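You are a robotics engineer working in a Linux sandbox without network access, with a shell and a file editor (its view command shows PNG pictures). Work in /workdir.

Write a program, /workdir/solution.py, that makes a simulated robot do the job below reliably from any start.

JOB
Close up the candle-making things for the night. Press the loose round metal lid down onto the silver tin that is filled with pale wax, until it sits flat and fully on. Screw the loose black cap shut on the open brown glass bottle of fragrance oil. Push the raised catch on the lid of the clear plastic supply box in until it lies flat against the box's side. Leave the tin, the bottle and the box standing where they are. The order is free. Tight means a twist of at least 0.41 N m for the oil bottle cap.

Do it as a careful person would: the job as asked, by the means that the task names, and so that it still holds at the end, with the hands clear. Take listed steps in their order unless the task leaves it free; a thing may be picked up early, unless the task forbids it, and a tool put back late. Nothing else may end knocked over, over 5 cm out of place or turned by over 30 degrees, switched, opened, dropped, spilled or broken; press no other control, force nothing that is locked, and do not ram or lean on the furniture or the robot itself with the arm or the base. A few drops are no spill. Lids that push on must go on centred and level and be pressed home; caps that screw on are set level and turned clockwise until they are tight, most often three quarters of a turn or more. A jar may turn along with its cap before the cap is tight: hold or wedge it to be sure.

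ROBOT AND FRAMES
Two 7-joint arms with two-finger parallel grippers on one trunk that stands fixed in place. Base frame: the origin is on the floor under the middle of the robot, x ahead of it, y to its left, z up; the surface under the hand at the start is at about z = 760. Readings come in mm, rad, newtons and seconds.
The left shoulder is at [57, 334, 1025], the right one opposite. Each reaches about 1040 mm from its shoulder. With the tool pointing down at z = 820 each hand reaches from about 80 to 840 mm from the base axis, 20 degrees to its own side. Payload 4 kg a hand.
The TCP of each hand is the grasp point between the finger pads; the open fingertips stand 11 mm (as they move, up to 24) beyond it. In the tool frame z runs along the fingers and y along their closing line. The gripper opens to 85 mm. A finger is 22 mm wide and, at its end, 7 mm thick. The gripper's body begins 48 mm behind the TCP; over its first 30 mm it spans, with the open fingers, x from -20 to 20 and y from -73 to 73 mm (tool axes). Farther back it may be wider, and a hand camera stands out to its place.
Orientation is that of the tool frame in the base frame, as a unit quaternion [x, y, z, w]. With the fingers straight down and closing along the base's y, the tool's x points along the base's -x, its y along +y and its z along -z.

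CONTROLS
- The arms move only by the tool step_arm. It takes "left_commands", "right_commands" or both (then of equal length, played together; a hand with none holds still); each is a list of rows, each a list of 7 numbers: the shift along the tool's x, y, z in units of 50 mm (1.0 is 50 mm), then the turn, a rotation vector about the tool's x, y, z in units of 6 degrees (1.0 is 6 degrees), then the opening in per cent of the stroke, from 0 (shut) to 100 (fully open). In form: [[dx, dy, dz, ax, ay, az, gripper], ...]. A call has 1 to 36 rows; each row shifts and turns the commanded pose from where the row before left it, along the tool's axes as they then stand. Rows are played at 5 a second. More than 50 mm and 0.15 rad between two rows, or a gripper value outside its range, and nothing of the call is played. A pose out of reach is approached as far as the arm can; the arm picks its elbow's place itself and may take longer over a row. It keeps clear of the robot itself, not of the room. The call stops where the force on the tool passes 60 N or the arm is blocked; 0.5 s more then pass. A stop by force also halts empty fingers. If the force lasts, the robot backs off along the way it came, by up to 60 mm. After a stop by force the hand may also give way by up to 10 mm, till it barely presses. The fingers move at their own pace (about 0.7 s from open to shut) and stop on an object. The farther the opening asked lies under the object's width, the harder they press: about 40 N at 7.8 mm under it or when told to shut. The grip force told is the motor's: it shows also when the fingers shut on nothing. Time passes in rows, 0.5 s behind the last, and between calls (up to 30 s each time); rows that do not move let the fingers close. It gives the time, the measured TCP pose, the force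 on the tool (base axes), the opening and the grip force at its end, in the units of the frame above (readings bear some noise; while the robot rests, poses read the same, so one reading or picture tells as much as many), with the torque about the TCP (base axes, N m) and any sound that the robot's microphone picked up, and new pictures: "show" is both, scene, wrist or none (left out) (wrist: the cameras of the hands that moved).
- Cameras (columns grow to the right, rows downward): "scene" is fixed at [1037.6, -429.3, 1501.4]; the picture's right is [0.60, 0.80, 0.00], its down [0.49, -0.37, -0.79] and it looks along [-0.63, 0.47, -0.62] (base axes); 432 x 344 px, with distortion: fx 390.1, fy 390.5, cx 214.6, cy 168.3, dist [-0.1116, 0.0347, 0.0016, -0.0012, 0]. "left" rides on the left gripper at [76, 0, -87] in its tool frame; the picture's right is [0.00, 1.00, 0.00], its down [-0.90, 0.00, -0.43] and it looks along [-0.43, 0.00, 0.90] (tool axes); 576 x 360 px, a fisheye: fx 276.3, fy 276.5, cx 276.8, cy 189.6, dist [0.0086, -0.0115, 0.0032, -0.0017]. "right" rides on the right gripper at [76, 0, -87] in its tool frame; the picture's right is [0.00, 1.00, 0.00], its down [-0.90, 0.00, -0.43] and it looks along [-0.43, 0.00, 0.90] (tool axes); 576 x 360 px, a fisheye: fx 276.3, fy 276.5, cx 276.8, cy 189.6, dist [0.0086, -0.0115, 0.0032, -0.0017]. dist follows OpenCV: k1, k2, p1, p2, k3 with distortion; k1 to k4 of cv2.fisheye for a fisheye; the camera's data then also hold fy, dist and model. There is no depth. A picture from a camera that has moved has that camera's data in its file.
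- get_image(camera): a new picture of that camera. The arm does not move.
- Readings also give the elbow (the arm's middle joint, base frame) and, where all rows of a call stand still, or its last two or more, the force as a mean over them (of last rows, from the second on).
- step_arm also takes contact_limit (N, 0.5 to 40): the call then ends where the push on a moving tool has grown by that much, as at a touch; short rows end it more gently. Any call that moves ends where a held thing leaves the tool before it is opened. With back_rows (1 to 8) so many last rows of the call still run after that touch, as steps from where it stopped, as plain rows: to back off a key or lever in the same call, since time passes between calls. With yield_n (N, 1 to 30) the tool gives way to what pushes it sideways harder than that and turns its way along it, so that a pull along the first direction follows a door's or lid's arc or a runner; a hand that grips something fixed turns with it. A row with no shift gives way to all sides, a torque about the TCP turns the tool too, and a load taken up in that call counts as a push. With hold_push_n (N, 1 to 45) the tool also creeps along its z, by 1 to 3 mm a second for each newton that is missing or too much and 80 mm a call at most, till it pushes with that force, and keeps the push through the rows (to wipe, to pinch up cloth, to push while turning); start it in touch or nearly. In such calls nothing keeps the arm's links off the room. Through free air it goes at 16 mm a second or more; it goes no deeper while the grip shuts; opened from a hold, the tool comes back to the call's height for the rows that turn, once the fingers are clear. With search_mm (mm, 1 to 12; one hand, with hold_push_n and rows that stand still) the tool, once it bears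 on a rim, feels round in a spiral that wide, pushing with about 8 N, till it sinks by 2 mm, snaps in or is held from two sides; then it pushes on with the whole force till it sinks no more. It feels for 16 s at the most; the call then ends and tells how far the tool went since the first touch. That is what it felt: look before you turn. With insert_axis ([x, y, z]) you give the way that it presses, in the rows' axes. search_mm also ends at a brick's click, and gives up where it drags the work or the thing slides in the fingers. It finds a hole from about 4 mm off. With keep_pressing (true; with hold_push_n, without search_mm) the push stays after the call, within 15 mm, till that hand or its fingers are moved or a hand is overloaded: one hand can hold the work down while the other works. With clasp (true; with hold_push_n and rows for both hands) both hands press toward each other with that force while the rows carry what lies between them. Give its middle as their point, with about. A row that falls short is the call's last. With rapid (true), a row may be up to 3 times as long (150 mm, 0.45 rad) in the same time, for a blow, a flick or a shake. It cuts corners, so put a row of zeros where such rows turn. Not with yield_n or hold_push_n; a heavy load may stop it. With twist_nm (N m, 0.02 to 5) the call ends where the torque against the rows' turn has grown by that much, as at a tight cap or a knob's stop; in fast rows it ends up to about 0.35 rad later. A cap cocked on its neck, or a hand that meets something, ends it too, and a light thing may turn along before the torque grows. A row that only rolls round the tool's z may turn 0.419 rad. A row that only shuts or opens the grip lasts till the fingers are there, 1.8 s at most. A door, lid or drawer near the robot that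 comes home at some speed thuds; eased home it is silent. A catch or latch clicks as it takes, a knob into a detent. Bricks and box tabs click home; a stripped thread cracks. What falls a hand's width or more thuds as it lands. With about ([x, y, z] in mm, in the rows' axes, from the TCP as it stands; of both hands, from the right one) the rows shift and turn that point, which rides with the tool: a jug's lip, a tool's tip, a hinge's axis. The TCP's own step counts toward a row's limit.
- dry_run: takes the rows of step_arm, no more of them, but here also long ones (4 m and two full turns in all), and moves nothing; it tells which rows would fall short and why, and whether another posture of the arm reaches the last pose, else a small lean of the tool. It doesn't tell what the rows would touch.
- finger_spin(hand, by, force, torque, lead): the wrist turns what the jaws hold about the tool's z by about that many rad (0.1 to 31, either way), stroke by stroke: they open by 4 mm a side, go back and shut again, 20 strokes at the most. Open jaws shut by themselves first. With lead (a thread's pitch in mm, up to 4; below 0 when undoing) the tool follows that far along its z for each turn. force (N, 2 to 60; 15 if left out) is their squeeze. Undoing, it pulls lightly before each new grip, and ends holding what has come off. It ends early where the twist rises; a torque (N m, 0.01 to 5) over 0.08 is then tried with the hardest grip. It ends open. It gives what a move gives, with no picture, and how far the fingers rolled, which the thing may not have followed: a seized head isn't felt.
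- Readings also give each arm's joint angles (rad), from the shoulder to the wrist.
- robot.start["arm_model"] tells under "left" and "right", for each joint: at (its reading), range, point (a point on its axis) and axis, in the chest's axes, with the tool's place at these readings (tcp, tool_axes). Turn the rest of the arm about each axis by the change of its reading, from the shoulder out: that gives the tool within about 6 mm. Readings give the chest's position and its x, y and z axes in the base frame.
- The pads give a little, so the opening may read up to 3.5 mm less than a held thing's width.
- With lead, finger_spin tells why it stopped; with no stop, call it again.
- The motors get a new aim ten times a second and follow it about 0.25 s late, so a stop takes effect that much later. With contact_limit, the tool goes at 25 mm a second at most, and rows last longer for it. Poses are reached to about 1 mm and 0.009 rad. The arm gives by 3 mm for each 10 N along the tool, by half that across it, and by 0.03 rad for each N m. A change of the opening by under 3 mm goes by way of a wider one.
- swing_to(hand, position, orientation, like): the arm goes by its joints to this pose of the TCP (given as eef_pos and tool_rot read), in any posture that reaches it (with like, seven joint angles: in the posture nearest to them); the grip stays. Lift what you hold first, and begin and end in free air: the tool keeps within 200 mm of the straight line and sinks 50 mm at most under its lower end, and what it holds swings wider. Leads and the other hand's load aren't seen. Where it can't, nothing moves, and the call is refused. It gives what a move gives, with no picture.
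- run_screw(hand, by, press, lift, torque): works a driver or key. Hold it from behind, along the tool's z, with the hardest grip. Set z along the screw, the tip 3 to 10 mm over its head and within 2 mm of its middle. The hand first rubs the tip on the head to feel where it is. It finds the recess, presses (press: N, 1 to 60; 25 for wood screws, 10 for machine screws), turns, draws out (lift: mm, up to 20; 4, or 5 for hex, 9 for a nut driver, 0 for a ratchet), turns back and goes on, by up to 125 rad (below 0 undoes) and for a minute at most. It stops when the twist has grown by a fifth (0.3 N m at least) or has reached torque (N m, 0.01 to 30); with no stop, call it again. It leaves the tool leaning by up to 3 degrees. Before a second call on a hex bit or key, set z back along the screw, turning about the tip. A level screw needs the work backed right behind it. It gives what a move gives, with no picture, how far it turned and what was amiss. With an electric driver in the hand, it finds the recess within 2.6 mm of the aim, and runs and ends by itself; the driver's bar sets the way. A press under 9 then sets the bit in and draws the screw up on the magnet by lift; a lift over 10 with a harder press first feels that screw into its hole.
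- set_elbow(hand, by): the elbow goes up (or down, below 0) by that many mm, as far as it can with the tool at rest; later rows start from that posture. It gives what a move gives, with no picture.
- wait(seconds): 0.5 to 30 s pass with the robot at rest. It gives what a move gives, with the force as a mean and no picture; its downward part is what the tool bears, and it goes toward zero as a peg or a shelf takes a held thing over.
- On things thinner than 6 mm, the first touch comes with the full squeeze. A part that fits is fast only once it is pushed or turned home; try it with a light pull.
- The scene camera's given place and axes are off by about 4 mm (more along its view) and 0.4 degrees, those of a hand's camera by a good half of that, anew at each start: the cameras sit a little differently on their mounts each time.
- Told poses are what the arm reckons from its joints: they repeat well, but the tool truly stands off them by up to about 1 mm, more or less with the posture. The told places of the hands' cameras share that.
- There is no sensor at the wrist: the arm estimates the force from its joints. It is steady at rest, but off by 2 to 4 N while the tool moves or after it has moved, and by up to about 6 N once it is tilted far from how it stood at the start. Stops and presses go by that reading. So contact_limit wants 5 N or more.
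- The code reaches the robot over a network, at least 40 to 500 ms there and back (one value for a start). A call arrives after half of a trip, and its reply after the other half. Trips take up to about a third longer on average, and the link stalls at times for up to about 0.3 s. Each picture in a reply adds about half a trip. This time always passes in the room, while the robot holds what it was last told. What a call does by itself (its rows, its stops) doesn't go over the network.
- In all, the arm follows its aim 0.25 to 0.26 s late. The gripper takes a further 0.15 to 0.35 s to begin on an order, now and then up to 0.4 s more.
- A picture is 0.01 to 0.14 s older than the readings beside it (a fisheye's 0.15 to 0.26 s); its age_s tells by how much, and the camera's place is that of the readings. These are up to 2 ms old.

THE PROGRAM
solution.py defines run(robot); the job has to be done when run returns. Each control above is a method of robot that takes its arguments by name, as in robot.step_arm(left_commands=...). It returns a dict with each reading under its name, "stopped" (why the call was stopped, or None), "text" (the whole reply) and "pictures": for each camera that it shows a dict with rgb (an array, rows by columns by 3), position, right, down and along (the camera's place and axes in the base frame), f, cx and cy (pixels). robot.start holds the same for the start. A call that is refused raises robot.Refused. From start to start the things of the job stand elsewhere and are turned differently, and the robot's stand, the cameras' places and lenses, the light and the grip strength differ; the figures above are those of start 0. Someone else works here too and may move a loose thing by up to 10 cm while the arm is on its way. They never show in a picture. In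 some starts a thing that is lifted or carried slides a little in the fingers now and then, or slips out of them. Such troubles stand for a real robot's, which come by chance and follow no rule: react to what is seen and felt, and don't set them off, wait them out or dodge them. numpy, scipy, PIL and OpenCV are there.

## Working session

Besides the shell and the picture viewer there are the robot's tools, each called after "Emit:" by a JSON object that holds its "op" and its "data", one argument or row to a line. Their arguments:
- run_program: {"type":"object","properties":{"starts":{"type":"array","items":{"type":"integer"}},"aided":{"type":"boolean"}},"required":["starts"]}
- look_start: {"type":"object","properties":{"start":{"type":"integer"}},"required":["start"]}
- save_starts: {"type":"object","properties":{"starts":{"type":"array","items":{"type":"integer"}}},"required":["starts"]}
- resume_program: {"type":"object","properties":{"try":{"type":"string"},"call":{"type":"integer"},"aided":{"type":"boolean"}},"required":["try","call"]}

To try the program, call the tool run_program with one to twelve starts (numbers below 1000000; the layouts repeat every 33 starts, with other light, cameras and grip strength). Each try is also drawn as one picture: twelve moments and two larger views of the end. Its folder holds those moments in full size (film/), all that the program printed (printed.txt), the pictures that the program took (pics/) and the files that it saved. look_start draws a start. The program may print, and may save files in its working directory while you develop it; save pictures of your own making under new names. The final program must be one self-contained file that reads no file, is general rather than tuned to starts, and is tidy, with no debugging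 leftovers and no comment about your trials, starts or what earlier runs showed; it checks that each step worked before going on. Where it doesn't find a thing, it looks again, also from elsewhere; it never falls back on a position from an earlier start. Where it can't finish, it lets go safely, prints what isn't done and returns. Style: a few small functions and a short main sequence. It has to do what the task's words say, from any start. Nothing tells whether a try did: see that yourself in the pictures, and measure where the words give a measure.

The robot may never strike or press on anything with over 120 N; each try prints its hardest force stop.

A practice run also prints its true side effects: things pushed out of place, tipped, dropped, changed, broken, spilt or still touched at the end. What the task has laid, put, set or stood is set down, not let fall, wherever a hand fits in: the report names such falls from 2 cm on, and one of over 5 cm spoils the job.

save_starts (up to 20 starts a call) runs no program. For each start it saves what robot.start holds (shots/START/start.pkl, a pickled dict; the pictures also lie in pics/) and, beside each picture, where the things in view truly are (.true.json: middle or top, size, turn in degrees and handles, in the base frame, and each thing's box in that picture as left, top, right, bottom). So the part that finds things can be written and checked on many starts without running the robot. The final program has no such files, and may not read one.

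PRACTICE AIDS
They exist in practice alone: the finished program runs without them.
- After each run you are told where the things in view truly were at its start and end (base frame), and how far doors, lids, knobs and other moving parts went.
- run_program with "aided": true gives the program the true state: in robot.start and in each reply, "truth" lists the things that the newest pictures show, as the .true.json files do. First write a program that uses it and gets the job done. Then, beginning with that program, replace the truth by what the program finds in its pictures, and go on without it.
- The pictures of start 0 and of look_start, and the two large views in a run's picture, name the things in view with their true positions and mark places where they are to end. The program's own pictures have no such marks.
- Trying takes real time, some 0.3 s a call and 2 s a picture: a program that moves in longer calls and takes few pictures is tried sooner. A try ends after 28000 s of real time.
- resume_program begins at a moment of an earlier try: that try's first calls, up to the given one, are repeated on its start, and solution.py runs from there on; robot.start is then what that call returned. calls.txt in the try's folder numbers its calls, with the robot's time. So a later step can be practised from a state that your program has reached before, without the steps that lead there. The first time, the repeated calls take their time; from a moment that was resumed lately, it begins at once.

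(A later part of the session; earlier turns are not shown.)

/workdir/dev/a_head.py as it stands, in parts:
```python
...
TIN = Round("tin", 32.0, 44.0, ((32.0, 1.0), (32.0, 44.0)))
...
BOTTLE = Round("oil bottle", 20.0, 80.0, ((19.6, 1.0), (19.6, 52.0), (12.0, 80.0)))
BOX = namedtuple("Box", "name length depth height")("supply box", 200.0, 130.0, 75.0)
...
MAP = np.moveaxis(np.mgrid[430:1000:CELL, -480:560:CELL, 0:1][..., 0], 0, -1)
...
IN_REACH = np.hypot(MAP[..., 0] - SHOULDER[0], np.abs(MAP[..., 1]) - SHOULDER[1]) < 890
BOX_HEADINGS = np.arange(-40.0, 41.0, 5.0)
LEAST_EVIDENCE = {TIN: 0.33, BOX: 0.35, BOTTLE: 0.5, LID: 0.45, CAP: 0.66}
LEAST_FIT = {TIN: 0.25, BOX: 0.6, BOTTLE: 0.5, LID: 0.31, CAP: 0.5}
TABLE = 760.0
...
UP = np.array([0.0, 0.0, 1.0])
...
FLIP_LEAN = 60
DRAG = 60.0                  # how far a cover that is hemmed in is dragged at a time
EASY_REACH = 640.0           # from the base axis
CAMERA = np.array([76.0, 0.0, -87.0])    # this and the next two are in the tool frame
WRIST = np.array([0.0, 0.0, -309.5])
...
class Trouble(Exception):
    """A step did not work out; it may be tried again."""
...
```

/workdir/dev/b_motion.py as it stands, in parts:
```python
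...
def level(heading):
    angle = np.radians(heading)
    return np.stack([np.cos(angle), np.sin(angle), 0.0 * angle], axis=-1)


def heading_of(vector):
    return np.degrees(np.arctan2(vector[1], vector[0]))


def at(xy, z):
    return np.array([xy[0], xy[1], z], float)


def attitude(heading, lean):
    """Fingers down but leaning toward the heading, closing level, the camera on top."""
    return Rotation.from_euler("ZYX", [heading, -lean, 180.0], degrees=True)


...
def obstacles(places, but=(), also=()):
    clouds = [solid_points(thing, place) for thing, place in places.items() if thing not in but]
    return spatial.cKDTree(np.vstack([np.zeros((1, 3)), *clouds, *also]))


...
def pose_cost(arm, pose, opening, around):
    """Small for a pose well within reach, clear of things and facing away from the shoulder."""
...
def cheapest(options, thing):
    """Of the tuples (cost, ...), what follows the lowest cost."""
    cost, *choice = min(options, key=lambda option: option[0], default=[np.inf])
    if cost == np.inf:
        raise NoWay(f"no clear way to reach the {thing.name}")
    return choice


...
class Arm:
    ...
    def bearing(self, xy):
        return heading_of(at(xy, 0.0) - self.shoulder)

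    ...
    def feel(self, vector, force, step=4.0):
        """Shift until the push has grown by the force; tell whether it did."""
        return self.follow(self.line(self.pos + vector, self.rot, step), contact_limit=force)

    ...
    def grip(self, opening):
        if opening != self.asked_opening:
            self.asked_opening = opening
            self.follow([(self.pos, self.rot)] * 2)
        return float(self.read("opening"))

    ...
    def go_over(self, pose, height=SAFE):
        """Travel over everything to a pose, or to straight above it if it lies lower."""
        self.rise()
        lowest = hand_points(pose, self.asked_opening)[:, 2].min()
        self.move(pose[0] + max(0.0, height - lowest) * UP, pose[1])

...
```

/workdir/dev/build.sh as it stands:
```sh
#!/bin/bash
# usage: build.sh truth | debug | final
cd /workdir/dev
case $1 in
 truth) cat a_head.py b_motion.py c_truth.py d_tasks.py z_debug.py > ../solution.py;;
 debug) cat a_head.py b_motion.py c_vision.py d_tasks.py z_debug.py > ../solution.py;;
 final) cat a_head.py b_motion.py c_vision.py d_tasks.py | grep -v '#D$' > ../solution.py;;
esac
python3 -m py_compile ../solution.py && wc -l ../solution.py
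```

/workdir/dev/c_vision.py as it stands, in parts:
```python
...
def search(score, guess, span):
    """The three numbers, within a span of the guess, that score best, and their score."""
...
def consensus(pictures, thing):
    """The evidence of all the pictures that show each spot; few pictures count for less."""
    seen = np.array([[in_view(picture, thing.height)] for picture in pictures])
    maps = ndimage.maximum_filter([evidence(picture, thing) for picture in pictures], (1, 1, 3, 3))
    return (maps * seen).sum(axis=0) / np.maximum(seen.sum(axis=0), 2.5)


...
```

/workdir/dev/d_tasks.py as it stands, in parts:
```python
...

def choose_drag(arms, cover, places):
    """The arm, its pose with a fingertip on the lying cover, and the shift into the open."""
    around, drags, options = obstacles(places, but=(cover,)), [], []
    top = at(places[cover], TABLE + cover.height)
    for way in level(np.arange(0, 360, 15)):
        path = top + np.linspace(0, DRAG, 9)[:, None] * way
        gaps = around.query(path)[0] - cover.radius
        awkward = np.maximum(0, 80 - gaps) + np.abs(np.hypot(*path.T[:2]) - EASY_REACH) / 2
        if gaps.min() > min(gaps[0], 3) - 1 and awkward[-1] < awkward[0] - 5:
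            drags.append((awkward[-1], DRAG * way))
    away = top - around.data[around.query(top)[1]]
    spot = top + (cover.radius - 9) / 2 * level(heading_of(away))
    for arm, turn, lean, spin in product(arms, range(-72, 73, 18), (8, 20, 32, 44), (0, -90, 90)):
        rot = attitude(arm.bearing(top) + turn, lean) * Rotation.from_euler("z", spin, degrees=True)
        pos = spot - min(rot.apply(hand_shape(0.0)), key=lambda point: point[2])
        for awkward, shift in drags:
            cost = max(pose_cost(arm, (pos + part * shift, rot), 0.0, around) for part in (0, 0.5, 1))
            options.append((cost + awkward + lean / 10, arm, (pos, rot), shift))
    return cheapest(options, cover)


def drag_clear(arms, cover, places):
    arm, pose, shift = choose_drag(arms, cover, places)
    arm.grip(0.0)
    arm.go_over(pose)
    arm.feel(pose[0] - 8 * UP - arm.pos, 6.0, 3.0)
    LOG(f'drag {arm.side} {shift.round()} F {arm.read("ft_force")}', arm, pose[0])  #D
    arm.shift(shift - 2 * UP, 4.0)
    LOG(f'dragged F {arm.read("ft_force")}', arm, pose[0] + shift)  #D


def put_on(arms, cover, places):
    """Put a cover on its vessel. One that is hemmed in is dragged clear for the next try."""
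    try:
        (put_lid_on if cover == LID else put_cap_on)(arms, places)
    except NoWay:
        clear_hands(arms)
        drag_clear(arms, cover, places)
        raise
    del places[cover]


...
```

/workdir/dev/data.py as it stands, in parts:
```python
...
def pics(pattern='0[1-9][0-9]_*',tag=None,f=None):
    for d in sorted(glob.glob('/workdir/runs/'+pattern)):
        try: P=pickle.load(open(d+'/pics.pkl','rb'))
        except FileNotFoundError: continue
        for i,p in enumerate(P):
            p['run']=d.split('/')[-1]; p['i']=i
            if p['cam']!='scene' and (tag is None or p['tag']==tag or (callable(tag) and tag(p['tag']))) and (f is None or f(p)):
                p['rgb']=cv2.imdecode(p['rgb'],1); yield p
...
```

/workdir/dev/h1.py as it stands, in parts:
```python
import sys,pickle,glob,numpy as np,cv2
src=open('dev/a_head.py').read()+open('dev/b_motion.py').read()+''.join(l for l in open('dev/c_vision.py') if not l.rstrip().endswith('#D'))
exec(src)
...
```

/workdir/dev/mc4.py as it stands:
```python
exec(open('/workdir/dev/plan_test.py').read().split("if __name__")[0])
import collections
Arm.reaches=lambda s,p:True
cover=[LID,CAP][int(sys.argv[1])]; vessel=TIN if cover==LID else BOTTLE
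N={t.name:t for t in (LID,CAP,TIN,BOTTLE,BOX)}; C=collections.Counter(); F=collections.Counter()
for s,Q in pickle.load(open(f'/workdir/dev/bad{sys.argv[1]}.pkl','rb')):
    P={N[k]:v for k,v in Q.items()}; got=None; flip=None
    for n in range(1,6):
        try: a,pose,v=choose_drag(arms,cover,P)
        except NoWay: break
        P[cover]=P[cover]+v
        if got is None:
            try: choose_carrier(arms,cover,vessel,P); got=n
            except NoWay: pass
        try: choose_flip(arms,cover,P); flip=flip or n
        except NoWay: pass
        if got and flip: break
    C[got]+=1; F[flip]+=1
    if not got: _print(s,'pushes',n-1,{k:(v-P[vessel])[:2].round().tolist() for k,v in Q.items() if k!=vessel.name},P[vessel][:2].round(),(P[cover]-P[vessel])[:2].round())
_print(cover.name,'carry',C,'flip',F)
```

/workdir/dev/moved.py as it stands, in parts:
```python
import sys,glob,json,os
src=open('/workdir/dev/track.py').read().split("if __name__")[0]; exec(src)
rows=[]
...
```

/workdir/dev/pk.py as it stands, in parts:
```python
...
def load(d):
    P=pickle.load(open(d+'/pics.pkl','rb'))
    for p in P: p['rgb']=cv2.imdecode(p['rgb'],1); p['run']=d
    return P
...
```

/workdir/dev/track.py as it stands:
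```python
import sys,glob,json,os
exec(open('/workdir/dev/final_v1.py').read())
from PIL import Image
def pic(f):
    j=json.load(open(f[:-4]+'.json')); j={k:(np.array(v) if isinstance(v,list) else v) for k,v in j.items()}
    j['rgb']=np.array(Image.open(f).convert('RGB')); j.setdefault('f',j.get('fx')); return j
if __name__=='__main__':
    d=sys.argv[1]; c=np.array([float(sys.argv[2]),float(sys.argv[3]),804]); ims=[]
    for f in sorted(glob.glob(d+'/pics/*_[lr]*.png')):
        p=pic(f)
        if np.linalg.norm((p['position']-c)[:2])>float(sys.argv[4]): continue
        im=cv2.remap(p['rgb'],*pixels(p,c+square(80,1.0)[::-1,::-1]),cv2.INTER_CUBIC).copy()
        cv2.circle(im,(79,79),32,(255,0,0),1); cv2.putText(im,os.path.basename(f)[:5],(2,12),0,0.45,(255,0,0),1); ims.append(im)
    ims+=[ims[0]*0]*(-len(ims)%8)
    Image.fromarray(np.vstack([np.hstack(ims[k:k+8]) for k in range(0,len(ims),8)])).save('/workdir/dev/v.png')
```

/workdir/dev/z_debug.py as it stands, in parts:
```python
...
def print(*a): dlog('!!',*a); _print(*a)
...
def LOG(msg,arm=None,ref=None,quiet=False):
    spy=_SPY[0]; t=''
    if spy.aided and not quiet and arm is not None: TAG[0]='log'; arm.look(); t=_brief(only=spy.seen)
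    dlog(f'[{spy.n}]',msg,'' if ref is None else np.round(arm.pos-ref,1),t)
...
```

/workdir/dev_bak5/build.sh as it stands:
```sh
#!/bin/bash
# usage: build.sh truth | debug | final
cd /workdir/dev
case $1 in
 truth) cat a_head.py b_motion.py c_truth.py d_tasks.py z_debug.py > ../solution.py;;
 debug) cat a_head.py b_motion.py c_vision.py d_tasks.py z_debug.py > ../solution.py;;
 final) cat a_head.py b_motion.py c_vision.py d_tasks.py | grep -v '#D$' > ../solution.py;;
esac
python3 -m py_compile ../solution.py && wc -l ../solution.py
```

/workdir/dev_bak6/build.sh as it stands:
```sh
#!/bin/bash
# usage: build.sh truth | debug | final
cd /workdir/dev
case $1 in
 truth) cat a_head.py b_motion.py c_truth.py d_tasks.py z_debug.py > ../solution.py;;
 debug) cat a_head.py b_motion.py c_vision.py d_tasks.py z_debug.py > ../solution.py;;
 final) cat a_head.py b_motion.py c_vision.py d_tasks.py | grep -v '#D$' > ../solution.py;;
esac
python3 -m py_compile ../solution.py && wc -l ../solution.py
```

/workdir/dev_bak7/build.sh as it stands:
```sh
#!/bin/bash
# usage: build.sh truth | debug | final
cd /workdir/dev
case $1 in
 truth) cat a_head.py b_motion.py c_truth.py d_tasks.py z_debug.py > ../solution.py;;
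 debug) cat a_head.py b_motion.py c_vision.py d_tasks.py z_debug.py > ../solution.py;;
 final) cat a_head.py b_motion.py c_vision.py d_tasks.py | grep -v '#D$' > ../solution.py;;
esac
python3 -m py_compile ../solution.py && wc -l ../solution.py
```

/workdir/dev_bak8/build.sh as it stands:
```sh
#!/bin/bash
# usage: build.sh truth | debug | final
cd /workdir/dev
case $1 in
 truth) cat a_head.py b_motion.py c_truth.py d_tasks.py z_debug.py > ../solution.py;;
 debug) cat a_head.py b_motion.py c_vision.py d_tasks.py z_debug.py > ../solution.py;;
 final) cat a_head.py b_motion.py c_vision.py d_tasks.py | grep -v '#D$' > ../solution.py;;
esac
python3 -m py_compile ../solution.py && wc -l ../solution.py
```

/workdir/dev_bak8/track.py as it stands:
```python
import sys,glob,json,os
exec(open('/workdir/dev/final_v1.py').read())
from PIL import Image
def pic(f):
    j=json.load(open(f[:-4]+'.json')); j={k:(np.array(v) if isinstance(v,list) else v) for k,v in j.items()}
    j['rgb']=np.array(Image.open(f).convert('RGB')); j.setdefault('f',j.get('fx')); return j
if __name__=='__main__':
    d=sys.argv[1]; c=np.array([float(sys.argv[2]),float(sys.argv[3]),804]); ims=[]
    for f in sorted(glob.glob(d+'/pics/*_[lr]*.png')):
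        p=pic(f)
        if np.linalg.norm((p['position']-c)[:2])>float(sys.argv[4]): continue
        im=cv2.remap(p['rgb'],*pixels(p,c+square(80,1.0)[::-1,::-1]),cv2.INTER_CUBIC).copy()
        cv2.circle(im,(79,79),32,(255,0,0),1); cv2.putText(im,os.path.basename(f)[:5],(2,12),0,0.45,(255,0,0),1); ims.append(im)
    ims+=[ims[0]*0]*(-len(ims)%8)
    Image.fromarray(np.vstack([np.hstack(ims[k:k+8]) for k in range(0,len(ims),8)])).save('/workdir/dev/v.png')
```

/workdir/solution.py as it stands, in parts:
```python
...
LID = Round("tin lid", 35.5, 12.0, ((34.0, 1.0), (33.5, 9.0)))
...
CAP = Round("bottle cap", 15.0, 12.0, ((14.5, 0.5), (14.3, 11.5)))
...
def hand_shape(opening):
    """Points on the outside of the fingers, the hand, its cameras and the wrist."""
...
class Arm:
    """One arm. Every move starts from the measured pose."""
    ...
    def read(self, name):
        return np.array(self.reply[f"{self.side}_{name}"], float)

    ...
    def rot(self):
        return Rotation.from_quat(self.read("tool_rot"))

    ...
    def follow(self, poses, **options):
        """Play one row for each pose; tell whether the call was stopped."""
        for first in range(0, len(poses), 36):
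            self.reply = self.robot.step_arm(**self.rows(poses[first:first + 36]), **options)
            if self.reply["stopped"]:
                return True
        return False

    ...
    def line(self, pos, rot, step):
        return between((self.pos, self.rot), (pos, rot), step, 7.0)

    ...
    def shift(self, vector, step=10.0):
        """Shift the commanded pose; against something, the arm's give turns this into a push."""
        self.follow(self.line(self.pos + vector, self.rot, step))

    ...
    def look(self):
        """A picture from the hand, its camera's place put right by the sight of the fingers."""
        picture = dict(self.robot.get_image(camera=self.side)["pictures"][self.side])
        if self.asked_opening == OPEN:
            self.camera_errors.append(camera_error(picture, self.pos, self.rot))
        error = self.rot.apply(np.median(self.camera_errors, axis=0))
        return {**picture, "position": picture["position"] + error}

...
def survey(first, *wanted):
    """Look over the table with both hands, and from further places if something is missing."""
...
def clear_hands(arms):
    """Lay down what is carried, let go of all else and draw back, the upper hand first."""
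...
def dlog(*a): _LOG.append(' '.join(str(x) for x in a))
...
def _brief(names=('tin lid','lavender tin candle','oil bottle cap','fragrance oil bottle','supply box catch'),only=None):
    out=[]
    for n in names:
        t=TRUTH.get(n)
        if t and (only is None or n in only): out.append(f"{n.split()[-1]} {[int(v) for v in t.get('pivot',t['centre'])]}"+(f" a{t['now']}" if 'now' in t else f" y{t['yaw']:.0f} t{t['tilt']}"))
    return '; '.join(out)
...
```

```bash
cd /workdir; d=$(ls -d runs/*_start240 | tail -1); echo $d; grep -v "fit \|stroke\|idle" $d/log.txt | cut -c1-230 | head -60
```

```text
runs/072_start240
survey | tin 0.88/0.25 e1 | box 0.67/0.40 e2 | bottle 0.86/0.27 e3 | lid 0.47/0.26 e1 | cap 0.96/0.41 e1
[19] drag left [ 0. 60.  0.] F [-0.4  1.7  2.6] [0.1 0.2 0.9] lid [795, 123, 766] y62 t0; candle [739, 77, 782] y-59 t0; cap [680, 82, 766] y-88 t0; bottle [731, -13, 800] y-53 t0; catch [706, -170, 812] a80.0
[21] dragged F [ 0.7 -1.9  6.7] [ 1.1 -1.7  1.2] lid [801, 158, 772] y69 t10; candle [739, 77, 782] y-59 t0; cap [680, 82, 766] y-88 t0; bottle [731, -13, 800] y-53 t0; catch [706, -170, 812] a80.0
!! Trouble with pressing the lid on the tin: no clear way to reach the tin lid
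survey | tin 0.85/0.36 e1 | box 0.66/0.40 e0 | bottle 0.86/0.27 e3 | lid 0.61/0.26 e3 | cap 0.96/0.48 e2
bottle cap by left 20
   bar 25.6 36.3 [684.  81.] -104.0
[48] gripped 29.3  
[57] sunk 5.5 stopped in row 18 (left hand): the force on the tool changed by as much as was asked; the commanded pose now lies on the row's line, as far along as the tool got  candle [739, 77, 782] y-59 t0; cap [731, -14, 840] y-
holder cost 68.8
hold by left -10 95 40 20
   ahead [-1.39 -1.38]
!! Done with screwing the cap on the bottle: it resists with 0.60 N m
survey | tin 0.83/0.35 e2 | box 0.68/0.39 e0 | bottle 0.80/0.28 e3 | lid 0.62/0.26 e2 | cap 0.48/0.45 e357
box held left [  5.8 -55.5  50. ]
[268] box top 0.1  
[270] down [ 0.1 -0.9 -0.2] 
[271] pushed [12.7 -1.4 -0.1] 
   tab -0.07
!! Done with pushing in the box's catch: it lies flat
survey | tin 0.86/0.36 e1 | box 0.48/0.43 e2 | bottle 0.80/0.26 e3 | lid 0.61/0.27 e2 | cap 0.43/0.42 e359
tin lid by left 20
[313] facing tin [63.5, 63.5, 62.1] -53 -> -42.6  lid [801, 156, 766] y69 t0; candle [740, 77, 782] y-58 t0; cap [731, -13, 837] y-96 t0; bottle [731, -13, 800] y-51 t0; catch [710, -172, 812] a-0.0
   facing: was -0.4 is -0.4
[330] facing tin lid [70.5, 69.3, 71.3] 27 -> 24.7  lid [801, 157, 766] y70 t0; candle [740, 77, 782] y-58 t0; cap [731, -13, 837] y-96 t0; bottle [731, -13, 800] y-51 t0; catch [710, -172, 812] a-0.0
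   facing: was 0.3 is 0.3
[332] gripped 68.7  
slid 0.0
!! Trouble with pressing the lid on the tin: the tin lid has slipped in the fingers
survey | tin 0.84/0.36 e3 | box 0.48/0.42 e2 | bottle 0.80/0.27 e3 | lid 0.61/0.26 e3 | cap 0.46/0.45 e429
tin lid by left 20
[370] facing tin [63.5, 63.5, 62.1] -53 -> -42.6  lid [802, 156, 766] y70 t0; candle [740, 78, 782] y-58 t0; cap [731, -13, 837] y-96 t0; bottle [731, -13, 800] y-51 t0; catch [710, -172, 812] a-0.0
   facing: was -0.4 is -0.4
[388] facing tin lid [70.5, 69.3, 71.3] 27 -> 24.8  lid [801, 157, 766] y70 t0; candle [740, 78, 782] y-58 t0; cap [731, -13, 837] y-96 t0; bottle [731, -13, 800] y-51 t0; catch [710, -172, 812] a-0.0
   facing: was 0.2 is 0.2
[390] gripped 68.7  
[402] hook 1 tilt 2 rim -0.7 slid 3.1 sunk 7.3  lid [745, 76, 803] y2 t2; candle [745, 76, 782] y-58 t0; cap [731, -13, 837] y-96 t0; bottle [731, -13, 800] y-51 t0; catch [710, -172, 812] a-0.0
precheck 3.8
   >> [412] heard: snap
pressed 0.0 snap
[425] heights 15.0 [0.  0.1 0.1 0. ]  lid [753, 73, 800] y2 t0; candle [753, 73, 782] y-58 t0; cap [731, -13, 837] y-96 t0; bottle [731, -13, 800] y-51 t0; catch [710, -172, 812] a-0.0
!! Done with pressing the lid on the tin: all round it stands 0.0 to 0.1 mm over its seat
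END lid [753, 73, 800] y2 t0; candle [753, 73, 782] y-58 t0; cap [731, -13, 837] y-96 t0; bottle [731, -13, 800] y-51 t0; catch [710, -172, 812] a-0.0 t 796.1
```

```bash
cd /workdir; bash dev/build.sh debug; cat >> solution.py <<'EOF'

def _run(robot):
    arms=[Arm(robot,'left'),Arm(robot,'right')]; arms[0].partner=arms[1]; arms[1].partner=arms[0]
    arm=arms[0]; arm.asked_opening=0.; arm.camera_errors=[np.zeros(3)]
    def tip(): return arm.pos+min(arm.rot.apply(hand_shape(0.0)), key=lambda p:p[2])
    def show(m): arm.look(); _print(m,tip().round(1),arm.read('ft_force'),_brief(only=('tin lid',)))
    _print(arm.rot.as_matrix().round(2))
    show('start')
    for k in range(3):
        arm.shift(np.array([0,10,-1.]),4.0); show('a')
    for k in range(3):
        arm.shift(np.array([0,10,-3.]),4.0); show('b')
    for k in range(3):
        arm.shift(np.array([-10,0,-3.]),4.0); show('c')
    for k in range(2):
        arm.follow(arm.line(arm.pos+[-20,0,0],arm.rot,4.0),hold_push_n=5.0); show('d')
    for k in range(2):
        arm.shift(np.array([0,-10,-3.]),4.0); show('e')
EOF
```

```text
1329 ../solution.py
```

Emit:
{"op": "resume_program", "data": {
  "try": "072_start240",
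  "call": 95,
  "aided": true
}}

```text
start 240: the program ran to its end; ended at 191 s after 28 calls; force stops 0; side effects: frosted candle/cap is still touched; picture: runs/073_start240/film.png
truly, at the start (base frame, mm): lavender tin candle middle [795.0, 134.0, 782.0], turned -63.0 degrees; fragrance oil bottle middle [731.0, -13.0, 800.0], turned -53.0 degrees; supply box catch middle [698.0, -170.0, 813.0], turned to 80.0 degrees (shut 0.0, open 80.0); dye bottle cap middle [739.0, -239.0, 805.0], turned -176.0 degrees; dye bottle middle [738.0, -222.0, 805.0], turned -176.0 degrees; dye bottle cap middle [737.0, -167.0, 805.0], turned -178.0 degrees; dye bottle middle [737.0, -150.0, 805.0], turned -178.0 degrees; dye bottle cap middle [730.0, -244.0, 774.0], turned 3.0 degrees; dye bottle middle [729.0, -227.0, 774.0], turned 3.0 degrees; supply box lid middle [769.0, -170.0, 829.0], turned to -0.0 degrees (shut 0.0, open 115.0); dye bottle cap middle [727.0, -183.0, 774.0], turned -178.0 degrees; dye bottle middle [727.0, -166.0, 774.0], turned -178.0 degrees; long tealight wick middle [772.0, -210.0, 810.0], turned -90.0 degrees; dye bottle cap middle [757.0, -248.0, 774.0], turned 2.0 degrees; long tealight wick middle [738.0, -98.0, 810.0], turned -90.0 degrees; dye bottle middle [757.0, -231.0, 774.0], turned 2.0 degrees
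truly, at the end (base frame, mm): lavender tin candle middle [739.0, 77.0, 782.0], turned -59.0 degrees; fragrance oil bottle middle [731.0, -13.0, 800.0], turned -53.0 degrees; supply box catch middle [698.0, -170.0, 813.0], turned to 80.0 degrees (shut 0.0, open 80.0); tin lid middle [739.0, 154.0, 766.0], turned 67.0 degrees; oil bottle cap middle [680.0, 82.0, 766.0], turned -88.0 degrees; tabbed wick middle [886.0, 196.0, 790.0], turned -90.0 degrees; tabbed wick middle [895.0, 262.0, 790.0], turned -90.0 degrees; tabbed wick middle [922.0, 221.0, 790.0], turned -90.0 degrees; tabbed wick middle [932.0, 243.0, 790.0], turned -90.0 degrees; fluted tart mould middle [915.0, 320.0, 770.0], turned -90.0 degrees; wick centring bar middle [975.0, 190.0, 761.0], turned -85.0 degrees; wick centring bar middle [1005.0, 190.0, 761.0], turned -94.0 degrees; long tealight wick middle [738.0, -98.0, 810.0], turned -90.0 degrees; dye bottle middle [737.0, -105.0, 774.0], turned 172.0 degrees; beeswax lump middle [775.0, -101.0, 774.0], turned -90.0 degrees; fluted tart mould middle [915.0, 400.0, 770.0], turned -90.0 degrees
truly, parts that move: supply box catch turns from 0 (shut) to 80 (open) degrees: 80 at the start, 80 to 80 on the way, 80 at the end; supply box lid turns from 0 (shut) to 115 (open) degrees: -0 at the start, -0 to -0 on the way, -0 at the end
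[[ 0.94  0.04  0.34]
 [ 0.03 -1.    0.02]
 [ 0.34 -0.   -0.94]]
start [803.9 130.6 772.8] [-0.4  1.7  2.6] lid [795, 123, 766] y62 t0
a [803.9 140.6 773. ] [-0.7 -0.3  2.1] lid [795, 126, 766] y62 t0
a [803.4 149.5 772.9] [-1.6 -2.1  4. ] lid [796, 132, 766] y63 t0
a [804.  159.5 772.7] [-1.3 -2.1  6.7] lid [797, 139, 766] y63 t0
b [805.1 168.4 772.6] [ 0.9 -3.3  8.2] lid [798, 147, 766] y64 t0
b [806.  176.1 772.5] [ 0.  -4.1 11.3] lid [799, 153, 766] y64 t0
b [806.5 183.  772.6] [-0.9 -5.1 13.8] lid [800, 159, 766] y64 t0
c [801.2 187.9 772.3] [ 7.9 -3.1 15.7] lid [795, 164, 766] y64 t0
c [793.1 189.9 772.2] [ 6.5 -0.3 18.1] lid [788, 166, 766] y65 t0
c [784.9 190.4 772.2] [ 9.6  0.1 19.6] lid [781, 166, 766] y65 t0
d [756.7 190.8 772.6] [ 5.4  0.8 11.6] lid [756, 166, 766] y66 t0
d [734.4 190.5 772.5] [6.  0.  8.2] lid [739, 166, 766] y67 t0
e [733.7 187.1 772.3] [ 1.5  6.7 12.9] lid [739, 164, 766] y67 t0
e [734.  176.6 772.3] [ 0.8  5.6 17. ] lid [739, 154, 766] y67 t0
```

```bash
cd /workdir; python3 - <<'EOF'
p='dev/a_head.py'; s=open(p).read()
s=s.replace('''DRAG = 60.0                  # how far a cover that is hemmed in is dragged at a time
EASY_REACH = 640.0           # from the base axis
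''','''EASY_REACH = 640.0                 # from the base axis
''')
open(p,'w').write(s)
p='dev/d_tasks.py'; s=open(p).read()
old=s[s.index('def choose_drag('):s.index('def put_on(')]
new='''def ways_out(cover, top, around):
    """The free ways from the lying cover into the open, each after how awkward its end still is."""
    for way in level(np.arange(0, 360, 15)):
        path = top + np.linspace(0, 60, 9)[:, None] * way
        gaps = around.query(path)[0] - cover.radius
        awkward = np.maximum(0, 80 - gaps) + np.abs(np.hypot(*path.T[:2]) - EASY_REACH) / 2
        if gaps.min() > min(gaps[0], 3) - 1 and awkward[-1] < awkward[0] - 5:
            yield awkward[-1], way


def choose_drag(arms, cover, places):
    """The arm, its pose and its shift. The fingertip starts behind the middle, as it slips on."""
    top, around = at(places[cover], TABLE + cover.height), obstacles(places, but=(cover,))
    aside = level(heading_of(top - around.data[around.query(top)[1]]))
    ways, options = list(ways_out(cover, top, around)), []
    for arm, turn, lean, spin in product(arms, range(-72, 73, 18), (8, 20, 32, 44), (0, -90, 90)):
        rot = attitude(arm.bearing(top) + turn, lean) * Rotation.from_euler("z", spin, degrees=True)
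        corner = min(rot.apply(hand_shape(0.0)), key=lambda point: point[2])
        for awkward, way in ways:
            start = top - corner + cover.radius * (0.3 * aside - 0.5 * way)
            shift = 1.6 * cover.radius * way
            cost = max(pose_cost(arm, (pos, rot), 0.0, around)
                       for pos in np.linspace(start, start + shift, 3))
            options.append((cost + awkward + lean / 10, arm, (start, rot), shift))
    return cheapest(options, cover)


def drag_clear(arms, cover, places):
    """Draw the lying cover toward the open, with a fingertip on its top."""
    arm, pose, shift = choose_drag(arms, cover, places)
    arm.grip(0.0)
    arm.go_over(pose)
    arm.feel(pose[0] - 13 * UP - arm.pos, 8.0, 3.0)
    if arm.pos[2] > pose[0][2] + 6:
        raise Trouble(f"the fingers met something on the way down to the {cover.name}")
    LOG(f'drag {arm.side} {shift.round()} F {arm.read("ft_force")}', arm, pose[0])  #D
    arm.shift(shift - 2 * UP, 4.0)
    LOG(f'dragged F {arm.read("ft_force")}', arm, pose[0] + shift)  #D


'''
s=s.replace(old,new)
s=s.replace('''        drag_clear(arms, cover, places)
        raise
''','''        drag_clear(arms, cover, places)
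        raise Trouble(f"the {cover.name} was hemmed in and has been dragged aside") from None
''')
open(p,'w').write(s)
EOF
bash dev/build.sh debug; sed -i 's/P\[cover\]=P\[cover\]+v$/P[cover]=P[cover]+0.75*v/; s/range(1,6)/range(1,8)/' dev/mc4.py; grep -n "P\[cover\]=" dev/mc4.py
time (python3 dev/mc4.py 0 > /tmp/a.txt & timeout 550 python3 dev/mc4.py 1 > /tmp/b.txt; wait); cat /tmp/a.txt; tail -12 /tmp/b.txt
```

```text
1337 ../solution.py
11:        P[cover]=P[cover]+0.75*v
7 pushes 1 {'oil bottle': [-74.0, -121.0], 'tin lid': [-1.0, -79.0], 'bottle cap': [-176.0, -106.0], 'supply box': [-150.0, -356.0]} [856. 136.] [  20. -116.]
7 pushes 2 {'oil bottle': [-66.0, -134.0], 'tin lid': [45.0, -63.0], 'bottle cap': [-168.0, -119.0], 'supply box': [-142.0, -369.0]} [848. 149.] [  76. -136.]
9 pushes 0 {'oil bottle': [-64.0, -147.0], 'tin lid': [-47.0, -88.0], 'bottle cap': [-115.0, -54.0], 'supply box': [-89.0, -304.0]} [795. 134.] [-47. -88.]
11 pushes 0 {'oil bottle': [-68.0, -161.0], 'tin lid': [-50.0, -91.0], 'bottle cap': [-106.0, -90.0], 'supply box': [-80.0, -340.0]} [786.  70.] [-50. -91.]
29 pushes 0 {'oil bottle': [-235.0, -288.0], 'tin lid': [66.0, 19.0], 'bottle cap': [-235.0, -228.0], 'supply box': [-209.0, -478.0]} [915. 308.] [66. 19.]
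tin lid carry Counter({1: 20, 2: 7, None: 5, 3: 1}) flip Counter({1: 20, 2: 7, None: 5, 3: 1})
10 pushes 1 {'tin': [9.0, 129.0], 'bottle cap': [58.0, 13.0], 'supply box': [-113.0, -376.0]} [819. 156.] [63. -5.]
10 pushes 0 {'tin': [94.0, 164.0], 'bottle cap': [38.0, -9.0], 'supply box': [-113.0, -376.0]} [819. 156.] [38. -9.]
11 pushes 0 {'tin': [47.0, 249.0], 'bottle cap': [34.0, -17.0], 'supply box': [-12.0, -179.0]} [718. -91.] [ 34. -17.]
16 pushes 0 {'tin': [-146.0, 358.0], 'bottle cap': [18.0, -43.0], 'supply box': [-128.0, -148.0]} [ 834. -122.] [ 18. -43.]
16 pushes 0 {'tin': [-132.0, 411.0], 'bottle cap': [66.0, 21.0], 'supply box': [-128.0, -148.0]} [ 834. -122.] [66. 21.]
19 pushes 1 {'tin': [30.0, 155.0], 'bottle cap': [41.0, -34.0], 'supply box': [-54.0, -181.0]} [760. -89.] [ 24. -38.]
bottle cap carry Counter({1: 39, 2: 17, 3: 7, None: 6, 4: 2, 6: 1}) flip Counter({1: 32, 2: 16, None: 9, 4: 7, 3: 6, 5: 1, 7: 1})
real	7m6.673s
user	8m7.268s
sys	0m0.125s
```

```bash
cd /workdir; bash dev/build.sh debug; cat >> solution.py <<'EOF'

def _run(robot):
    arms=[Arm(robot,'left'),Arm(robot,'right')]; arms[0].partner=arms[1]; arms[1].partner=arms[0]
    for cover in (LID,CAP,LID,CAP,CAP):
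        places=survey(arms[0],cover)
        try: drag_clear(arms,cover,places)
        except Trouble as t: dlog('T',t)
        clear_hands(arms)
    survey(arms[0])
    _print('\n'.join(l.split('; bottle')[0][:200] for l in _LOG)); _print(_brief())
EOF
```

```text
1337 ../solution.py
```

Emit:
{"op": "resume_program", "data": {
  "try": "071_start240",
  "call": 77,
  "aided": true
}}

```text
start 240: the program ran to its end; ended at 405 s after 128 calls; force stops 0; side effects: none; picture: runs/074_start240/film.png
truly, at the start (base frame, mm): lavender tin candle middle [795.0, 134.0, 782.0], turned -63.0 degrees; fragrance oil bottle middle [731.0, -13.0, 800.0], turned -53.0 degrees; supply box catch middle [698.0, -170.0, 813.0], turned to 80.0 degrees (shut 0.0, open 80.0); dye bottle cap middle [739.0, -239.0, 805.0], turned -176.0 degrees; dye bottle middle [738.0, -222.0, 805.0], turned -176.0 degrees; dye bottle cap middle [737.0, -167.0, 805.0], turned -178.0 degrees; dye bottle middle [737.0, -150.0, 805.0], turned -178.0 degrees; dye bottle cap middle [730.0, -244.0, 774.0], turned 3.0 degrees; dye bottle middle [729.0, -227.0, 774.0], turned 3.0 degrees; supply box lid middle [769.0, -170.0, 829.0], turned to -0.0 degrees (shut 0.0, open 115.0); dye bottle cap middle [727.0, -183.0, 774.0], turned -178.0 degrees; dye bottle middle [727.0, -166.0, 774.0], turned -178.0 degrees; long tealight wick middle [772.0, -210.0, 810.0], turned -90.0 degrees; dye bottle cap middle [757.0, -248.0, 774.0], turned 2.0 degrees; long tealight wick middle [738.0, -98.0, 810.0], turned -90.0 degrees; dye bottle middle [757.0, -231.0, 774.0], turned 2.0 degrees
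truly, at the end (base frame, mm): lavender tin candle middle [739.0, 77.0, 782.0], turned -59.0 degrees; fragrance oil bottle middle [731.0, -13.0, 800.0], turned -53.0 degrees; supply box catch middle [698.0, -170.0, 813.0], turned to 80.0 degrees (shut 0.0, open 80.0); dye bottle cap middle [739.0, -239.0, 805.0], turned -176.0 degrees; dye bottle middle [738.0, -222.0, 805.0], turned -176.0 degrees; dye bottle cap middle [730.0, -244.0, 774.0], turned 3.0 degrees; dye bottle middle [729.0, -227.0, 774.0], turned 3.0 degrees; oil bottle cap middle [651.0, 112.0, 766.0], turned -89.0 degrees; dye bottle cap middle [737.0, -167.0, 805.0], turned -178.0 degrees; dye bottle cap middle [727.0, -183.0, 774.0], turned -178.0 degrees; supply box lid middle [769.0, -170.0, 829.0], turned to -0.0 degrees (shut 0.0, open 115.0); dye bottle cap middle [757.0, -248.0, 774.0], turned 2.0 degrees; dye bottle middle [737.0, -150.0, 805.0], turned -178.0 degrees; long tealight wick middle [772.0, -210.0, 810.0], turned -90.0 degrees; dye bottle middle [757.0, -231.0, 774.0], turned 2.0 degrees; dye bottle middle [727.0, -166.0, 774.0], turned -178.0 degrees
truly, parts that move: supply box catch turns from 0 (shut) to 80 (open) degrees: 80 at the start, 80 to 80 on the way, 80 at the end; supply box lid turns from 0 (shut) to 115 (open) degrees: -0 at the start, -0 to -0 on the way, -0 at the end
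survey | tin 0.88/0.24 e1 | box 0.66/0.39 e2 | bottle 0.87/0.26 e3 | lid 0.48/0.26 e2 | cap 0.96/0.45 e2
[16] drag left [ 0. 57.  0.] F [-0.2  0.8  2.4] [-0.2 -0.8 -0.9] lid [795, 123, 766] y62 t0; candle [739, 77, 782] y-59 t0; cap [680, 82, 766] y-88 t0
[18] dragged F [ 0.4 -0.9  5. ] [-0.5 -0.9 -1.2] lid [796, 153, 766] y64 t0; candle [739, 77, 782] y-59 t0; cap [680, 82, 766] y-88 t0
survey | tin 0.88/0.36 e1 | box 0.68/0.42 e0 | bottle 0.87/0.28 e3 | lid 0.62/0.27 e2 | cap 0.96/0.45 e1
[39] drag right [-21.  12.   0.] F [ 0.3 -1.5  0.6] [ 1.8 -0.4 -1.2] lid [795, 154, 766] y64 t0; candle [739, 77, 782] y-59 t0; cap [681, 82, 766] y-88 t0
[41] dragged F [ 2.6 -2.8  3.4] [ 1.8 -1.2 -1.1] lid [795, 154, 766] y64 t0; candle [739, 77, 782] y-59 t0; cap [668, 90, 766] y-88 t0
survey | tin 0.85/0.36 e1 | box 0.68/0.40 e0 | bottle 0.86/0.27 e3 | lid 0.62/0.26 e3 | cap 0.94/0.47 e0
[62] drag left [-15.  55.   0.] F [ 1.7 -0.3  2.9] [ 1.1 -0.9  1. ] lid [796, 154, 766] y64 t0; candle [739, 77, 782] y-59 t0; cap [668, 90, 766] y-88 t0
[64] dragged F [ 0.4 -0.6  4.9] [ 1.3 -2.1  0.8] lid [793, 175, 766] y64 t0; candle [739, 77, 782] y-59 t0; cap [668, 90, 766] y-88 t0
survey | tin 0.88/0.41 e2 | box 0.68/0.42 e2 | bottle 0.86/0.30 e3 | lid 0.67/0.27 e5 | cap 0.94/0.46 e0
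[85] drag left [-17.  17.   0.] F [0.3 0.3 3.6] [1.3 1.  0.2] lid [793, 176, 766] y64 t0; candle [739, 77, 782] y-59 t0; cap [668, 90, 766] y-89 t0
[87] dragged F [ 1.5 -1.   6.5] [1.5 0.6 0.2] lid [793, 176, 766] y64 t0; candle [739, 77, 782] y-59 t0; cap [658, 100, 766] y-88 t0
survey | tin 0.85/0.38 e2 | box 0.68/0.41 e2 | bottle 0.86/0.27 e3 | lid 0.66/0.26 e3 | cap 0.87/0.46 e1
[108] drag left [-12.  21.   0.] F [-0.5 -0.2  3.1] [0.4 0.2 1. ] lid [793, 176, 766] y64 t0; candle [739, 77, 782] y-59 t0; cap [658, 100, 766] y-88 t0
[110] dragged F [ 0.6 -1.3  3.8] [0.1 1.  0.7] lid [793, 176, 766] y64 t0; candle [739, 77, 782] y-59 t0; cap [651, 112, 766] y-89 t0
survey | tin 0.83/0.37 e2 | box 0.67/0.42 e0 | bottle 0.86/0.27 e3 | lid 0.67/0.25 e2 | cap 0.83/0.45 e1
lid [793, 176, 766] y64 t0; candle [739, 77, 782] y-59 t0; cap [651, 112, 766] y-89 t0; bottle [731, -13, 800] y-53 t0; catch [706, -170, 812] a80.0
```

```bash
cd /workdir; python3 - <<'EOF'
import glob,re,numpy as np
T={'lid':([],[],[]),'cap':([],[],[])}
for f in glob.glob('runs/0[4-7]*/log.txt'):
    for l in open(f):
        if not l.startswith('survey'): continue
        for k in T:
            m=re.search(k+r' ([\d.]+)/([\d.]+) e(\d+)',l)
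            if m:
                a,b,e=float(m[1]),float(m[2]),int(m[3])
                (T[k][0] if e<12 else T[k][1]).append((a,f[5:18],e))
                if e<12: T[k][2].append(b)
for k,(t,f,s) in T.items():
    print(k,'true',len(t),sorted(t)[:14]); print('  false',len(f),np.percentile([x[0] for x in f],[50,90,99,100]),sorted(f)[-10:]); print('  second',np.percentile(s,[50,90,99,100]))
EOF
```

```text
lid true 191 [(0.47, '072_start240/', 1), (0.48, '074_start240/', 2), (0.52, '045_start127/', 1), (0.53, '059_start150/', 0), (0.55, '054_start150/', 2), (0.55, '056_start150/', 4), (0.56, '058_start19/l', 2), (0.56, '058_start19/l', 2), (0.56, '058_start19/l', 2), (0.56, '058_start19/l', 2), (0.56, '058_start19/l', 3), (0.56, '058_start19/l', 3), (0.57, '045_start118/', 2), (0.57, '058_start19/l', 2)]
  false 169 [0.25   0.28   0.4532 0.46  ] [(0.29, '054_start147/', 378), (0.29, '054_start147/', 427), (0.29, '059_start150/', 363), (0.3, '048_start143/', 355), (0.3, '048_start143/', 355), (0.3, '048_start143/', 355), (0.32, '054_start150/', 387), (0.45, '050_start144/', 681), (0.46, '050_start144/', 679), (0.46, '050_start144/', 680)]
  second [0.25 0.27 0.28 0.29]
cap true 306 [(0.73, '047_start126/', 6), (0.74, '058_start29/l', 1), (0.79, '043_start118/', 0), (0.8, '044_start122/', 2), (0.81, '047_start118/', 2), (0.81, '047_start118/', 3), (0.82, '045_start125/', 3), (0.83, '074_start240/', 1), (0.86, '047_start121/', 3), (0.86, '047_start127/', 1), (0.86, '050_start161/', 1), (0.86, '050_start161/', 1), (0.86, '050_start161/', 1), (0.86, '050_start161/', 1)]
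  false 54 [0.41 0.5  0.54 0.54] [(0.49, '048_start137/', 475), (0.49, '048_start137/', 475), (0.5, '048_start137/', 473), (0.5, '048_start137/', 474), (0.5, '048_start142/', 125), (0.52, '054_start155/', 266), (0.53, '054_start145/', 322), (0.53, '054_start157/', 329), (0.54, '054_start153/', 251), (0.54, '054_start154/', 539)]
  second [0.44   0.51   0.5495 0.57  ]
```

```bash
cd /workdir; cat > dev/falselid.py <<'EOF'
import glob,os,sys
exec(open('/workdir/dev/track.py').read().split("if __name__")[0].replace('final_v1','final_v3'))
for d in sorted(glob.glob('runs/06[169]_start*')+glob.glob('runs/071_start*'))[int(sys.argv[1])::2]:
    fs=[f for f in sorted(glob.glob(d+'/pics/*_[lr]*.png')) if not os.path.basename(f).startswith('000') and json.load(open(f[:-4]+'.json'))['position'][2]>1120]
    pictures=[pic(f) for f in fs[-6:]]
    if 'Trouble with pressing' in open(d+'/printed.txt').read(): continue
    places={}
    for thing in (TIN,BOX,BOTTLE,LID):
        gaps = obstacles(places).query(MAP + (TABLE + 6) * UP, distance_upper_bound=11)[0]
        scores = consensus(pictures, thing) * (gaps > 10) * IN_REACH
        turn, row, column = np.unravel_index(scores.argmax(), scores.shape)
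        places[thing] = at(MAP[row, column], BOX_HEADINGS[turn] if thing == BOX else 0.0)
    print(d[-3:],f'{scores.max():.2f}',places[LID][:2].round().astype(int).tolist(),end='; ',flush=True)
EOF
python3 dev/falselid.py 0 > /tmp/a.txt & python3 dev/falselid.py 1 > /tmp/b.txt; wait; cat /tmp/a.txt /tmp/b.txt; echo; grep -h "^survey" runs/050_start144/log.txt | cut -c1-150
```

```text
200 0.25 [830, 255]; 202 0.22 [846, 526]; 204 0.30 [829, 534]; 206 0.21 [870, 362]; 208 0.21 [924, 284]; 210 0.26 [820, -464]; 212 0.23 [866, 274]; 214 0.24 [925, 310]; 216 0.24 [852, 490]; 218 0.26 [919, 328]; 220 0.25 [876, 416]; 222 0.29 [823, 462]; 224 0.26 [868, -465]; 226 0.32 [878, 528]; 228 0.29 [858, 394]; 230 0.21 [676, 213]; 232 0.22 [924, 284]; 234 0.21 [794, 534]; 237 0.25 [832, 536]; 243 0.23 [817, -462]; 246 0.27 [882, 532]; 201 0.26 [806, 542]; 205 0.23 [919, 276]; 207 0.27 [926, 339]; 209 0.22 [890, 216]; 211 0.22 [841, 531]; 213 0.27 [853, 490]; 215 0.23 [844, 531]; 217 0.23 [919, 234]; 219 0.24 [850, 537]; 221 0.23 [829, 304]; 223 0.22 [842, 532]; 225 0.23 [871, 279]; 227 0.30 [877, 322]; 233 0.21 [846, 534]; 242 0.25 [898, 488]; 244 0.26 [850, 538]; 
survey | tin 0.89/0.43 e2 | box 0.89/0.46 e1 | bottle 0.82/0.36 e2 | lid 0.62/0.26 e1 | cap 0.90/0.48 e1
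survey | tin 0.72/0.24 e10 | box 0.89/0.47 e1 | bottle 0.83/0.37 e2 | lid 0.26/0.22 e650 | cap 0.92/0.49 e2
survey | tin 0.69/0.24 e10 | box 0.84/0.40 e2 | bottle 0.81/0.45 e2 | lid 0.46/0.24 e680 | cap 0.94/0.45 e0
survey | tin 0.71/0.23 e10 | box 0.89/0.47 e1 | bottle 0.82/0.35 e2 | lid 0.27/0.22 e650 | cap 0.90/0.49 e2
survey | tin 0.70/0.24 e10 | box 0.82/0.39 e1 | bottle 0.81/0.47 e2 | lid 0.45/0.25 e681 | cap 0.88/0.46 e2
survey | tin 0.74/0.23 e10 | box 0.89/0.46 e1 | bottle 0.82/0.37 e4 | lid 0.28/0.21 e650 | cap 0.96/0.50 e1
survey | tin 0.71/0.24 e10 | box 0.82/0.38 e1 | bottle 0.81/0.48 e2 | lid 0.46/0.26 e679 | cap 0.91/0.46 e0
```

```bash
cd /workdir; cat > dev/falselid2.py <<'EOF'
import glob,os,sys,pickle
exec(open('/workdir/dev/final_v3.py').read())
for f in sorted(glob.glob('runs/0[4-7]*/pics.pkl')):
    P=pickle.load(open(f,'rb')); groups=[[]]
    for p in P:
        if p['tag']=='survey': groups[-1].append(p)
        elif groups[-1]: groups.append([])
    for g in [g for g in groups if len(g)>=14][:1]:
        pictures=[{**p,'rgb':cv2.imdecode(p['rgb'],1)} for p in g[:14]]; places={}
        for thing in (TIN,BOX,BOTTLE,LID):
            gaps = obstacles(places).query(MAP + (TABLE + 6) * UP, distance_upper_bound=11)[0]
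            raw = consensus(pictures, thing) * (gaps > 10); scores=raw * IN_REACH
            turn, row, column = np.unravel_index(scores.argmax(), scores.shape)
            places[thing] = at(MAP[row, column], BOX_HEADINGS[turn] if thing == BOX else 0.0)
        _,r,c=np.unravel_index(raw.argmax(), raw.shape)
        print(f[5:17],f'{scores.max():.2f}',places[LID][:2].round(),'unmasked',f'{raw.max():.2f}',MAP[r,c,:2],'true',g[-1]['truth'].get('tin lid',{}).get('centre'),flush=True)
EOF
timeout 400 python3 dev/falselid2.py
```

```text
048_start143 0.25 [895. 486.] unmasked 0.28 [929.5 520.5] true [772.0, 156.0, 808.0]
050_start144 0.25 [ 817. -460.] unmasked 0.45 [ 974.5 -447. ] true [717.0, 183.0, 807.0]
050_start152 0.24 [ 926. -465.] unmasked 0.24 [ 926.5 -465. ] true [703.0, 150.0, 807.0]
050_start161 0.24 [ 926. -468.] unmasked 0.24 [ 926.5 -468. ] true [819.0, 291.0, 807.0]
051_start144 0.24 [ 818. -459.] unmasked 0.44 [ 977.5 -445.5] true [725.0, 167.0, 807.0]
051_start152 0.25 [ 928. -468.] unmasked 0.25 [ 928. -468.] true [708.0, 115.0, 792.0]
056_start147 0.61 [630. 148.] unmasked 0.61 [629.5 148.5] true [630.0, 150.0, 766.0]
058_start5/p 0.24 [850. 543.] unmasked 0.24 [850. 543.] true [710.0, 8.0, 860.0]
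059_start149 0.23 [841. 538.] unmasked 0.23 [841.  538.5] true [773.0, 183.0, 807.0]
059_start150 0.26 [877. 519.] unmasked 0.26 [877. 519.] true [620.0, 282.0, 792.0]
```

```bash
cd /workdir; sed -i 's/BOTTLE: 0.5, LID: 0.45, CAP: 0.66/BOTTLE: 0.5, LID: 0.39, CAP: 0.66/' dev/a_head.py; sed -i 's/arm.shift(shift - 2 \* UP, 4.0)/arm.shift(shift - 4 * UP, 4.0)/' dev/d_tasks.py; bash dev/build.sh final; cp solution.py dev/final_v4.py; diff dev/final_v3.py solution.py; awk 'length>100' solution.py | wc -l; python3 -m pyflakes solution.py 2>&1 | head
```

```text
1232 ../solution.py
39c39
< LEAST_EVIDENCE = {TIN: 0.33, BOX: 0.35, BOTTLE: 0.5, LID: 0.45, CAP: 0.66}
---
> LEAST_EVIDENCE = {TIN: 0.33, BOX: 0.35, BOTTLE: 0.5, LID: 0.39, CAP: 0.66}
49a50
> EASY_REACH = 640.0                 # from the base axis
64a66,69
> class NoWay(Trouble):
>     """No pose for a step is both clear and within reach."""
> 
> 
181c186
<         raise Trouble(f"no clear way to reach the {thing.name}")
---
>         raise NoWay(f"no clear way to reach the {thing.name}")
847c852
<     raise Trouble(f"no clear way to turn the {cover.name} over")
---
>     raise NoWay(f"no clear way to turn the {cover.name} over")
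893a899,947
> def ways_out(cover, top, around):
>     """The free ways from the lying cover into the open, each after how awkward its end still is."""
>     for way in level(np.arange(0, 360, 15)):
>         path = top + np.linspace(0, 60, 9)[:, None] * way
>         gaps = around.query(path)[0] - cover.radius
>         awkward = np.maximum(0, 80 - gaps) + np.abs(np.hypot(*path.T[:2]) - EASY_REACH) / 2
>         if gaps.min() > min(gaps[0], 3) - 1 and awkward[-1] < awkward[0] - 5:
>             yield awkward[-1], way
> 
> 
> def choose_drag(arms, cover, places):
>     """The arm, its pose and its shift. The fingertip starts behind the middle, as it slips on."""
>     top, around = at(places[cover], TABLE + cover.height), obstacles(places, but=(cover,))
>     aside = level(heading_of(top - around.data[around.query(top)[1]]))
>     ways, options = list(ways_out(cover, top, around)), []
>     for arm, turn, lean, spin in product(arms, range(-72, 73, 18), (8, 20, 32, 44), (0, -90, 90)):
>         rot = attitude(arm.bearing(top) + turn, lean) * Rotation.from_euler("z", spin, degrees=True)
>         corner = min(rot.apply(hand_shape(0.0)), key=lambda point: point[2])
>         for awkward, way in ways:
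>             start = top - corner + cover.radius * (0.3 * aside - 0.5 * way)
>             shift = 1.6 * cover.radius * way
>             cost = max(pose_cost(arm, (pos, rot), 0.0, around)
>                        for pos in np.linspace(start, start + shift, 3))
>             options.append((cost + awkward + lean / 10, arm, (start, rot), shift))
>     return cheapest(options, cover)
> 
> 
> def drag_clear(arms, cover, places):
>     """Draw the lying cover toward the open, with a fingertip on its top."""
>     arm, pose, shift = choose_drag(arms, cover, places)
>     arm.grip(0.0)
>     arm.go_over(pose)
>     arm.feel(pose[0] - 13 * UP - arm.pos, 8.0, 3.0)
>     if arm.pos[2] > pose[0][2] + 6:
>         raise Trouble(f"the fingers met something on the way down to the {cover.name}")
>     arm.shift(shift - 4 * UP, 4.0)
> 
> 
> def put_on(arms, cover, places):
>     """Put a cover on its vessel. One that is hemmed in is dragged clear for the next try."""
>     try:
>         (put_lid_on if cover == LID else put_cap_on)(arms, places)
>     except NoWay:
>         clear_hands(arms)
>         drag_clear(arms, cover, places)
>         raise Trouble(f"the {cover.name} was hemmed in and has been dragged aside") from None
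>     del places[cover]
> 
> 
971,972c1025
<         put_lid_on(arms, places)
<         del places[LID]
---
>         put_on(arms, LID, places)
1090,1091c1143
<         put_cap_on(arms, places)
<         del places[CAP]
---
>         put_on(arms, CAP, places)
0
python3.13: No module named pyflakes
```

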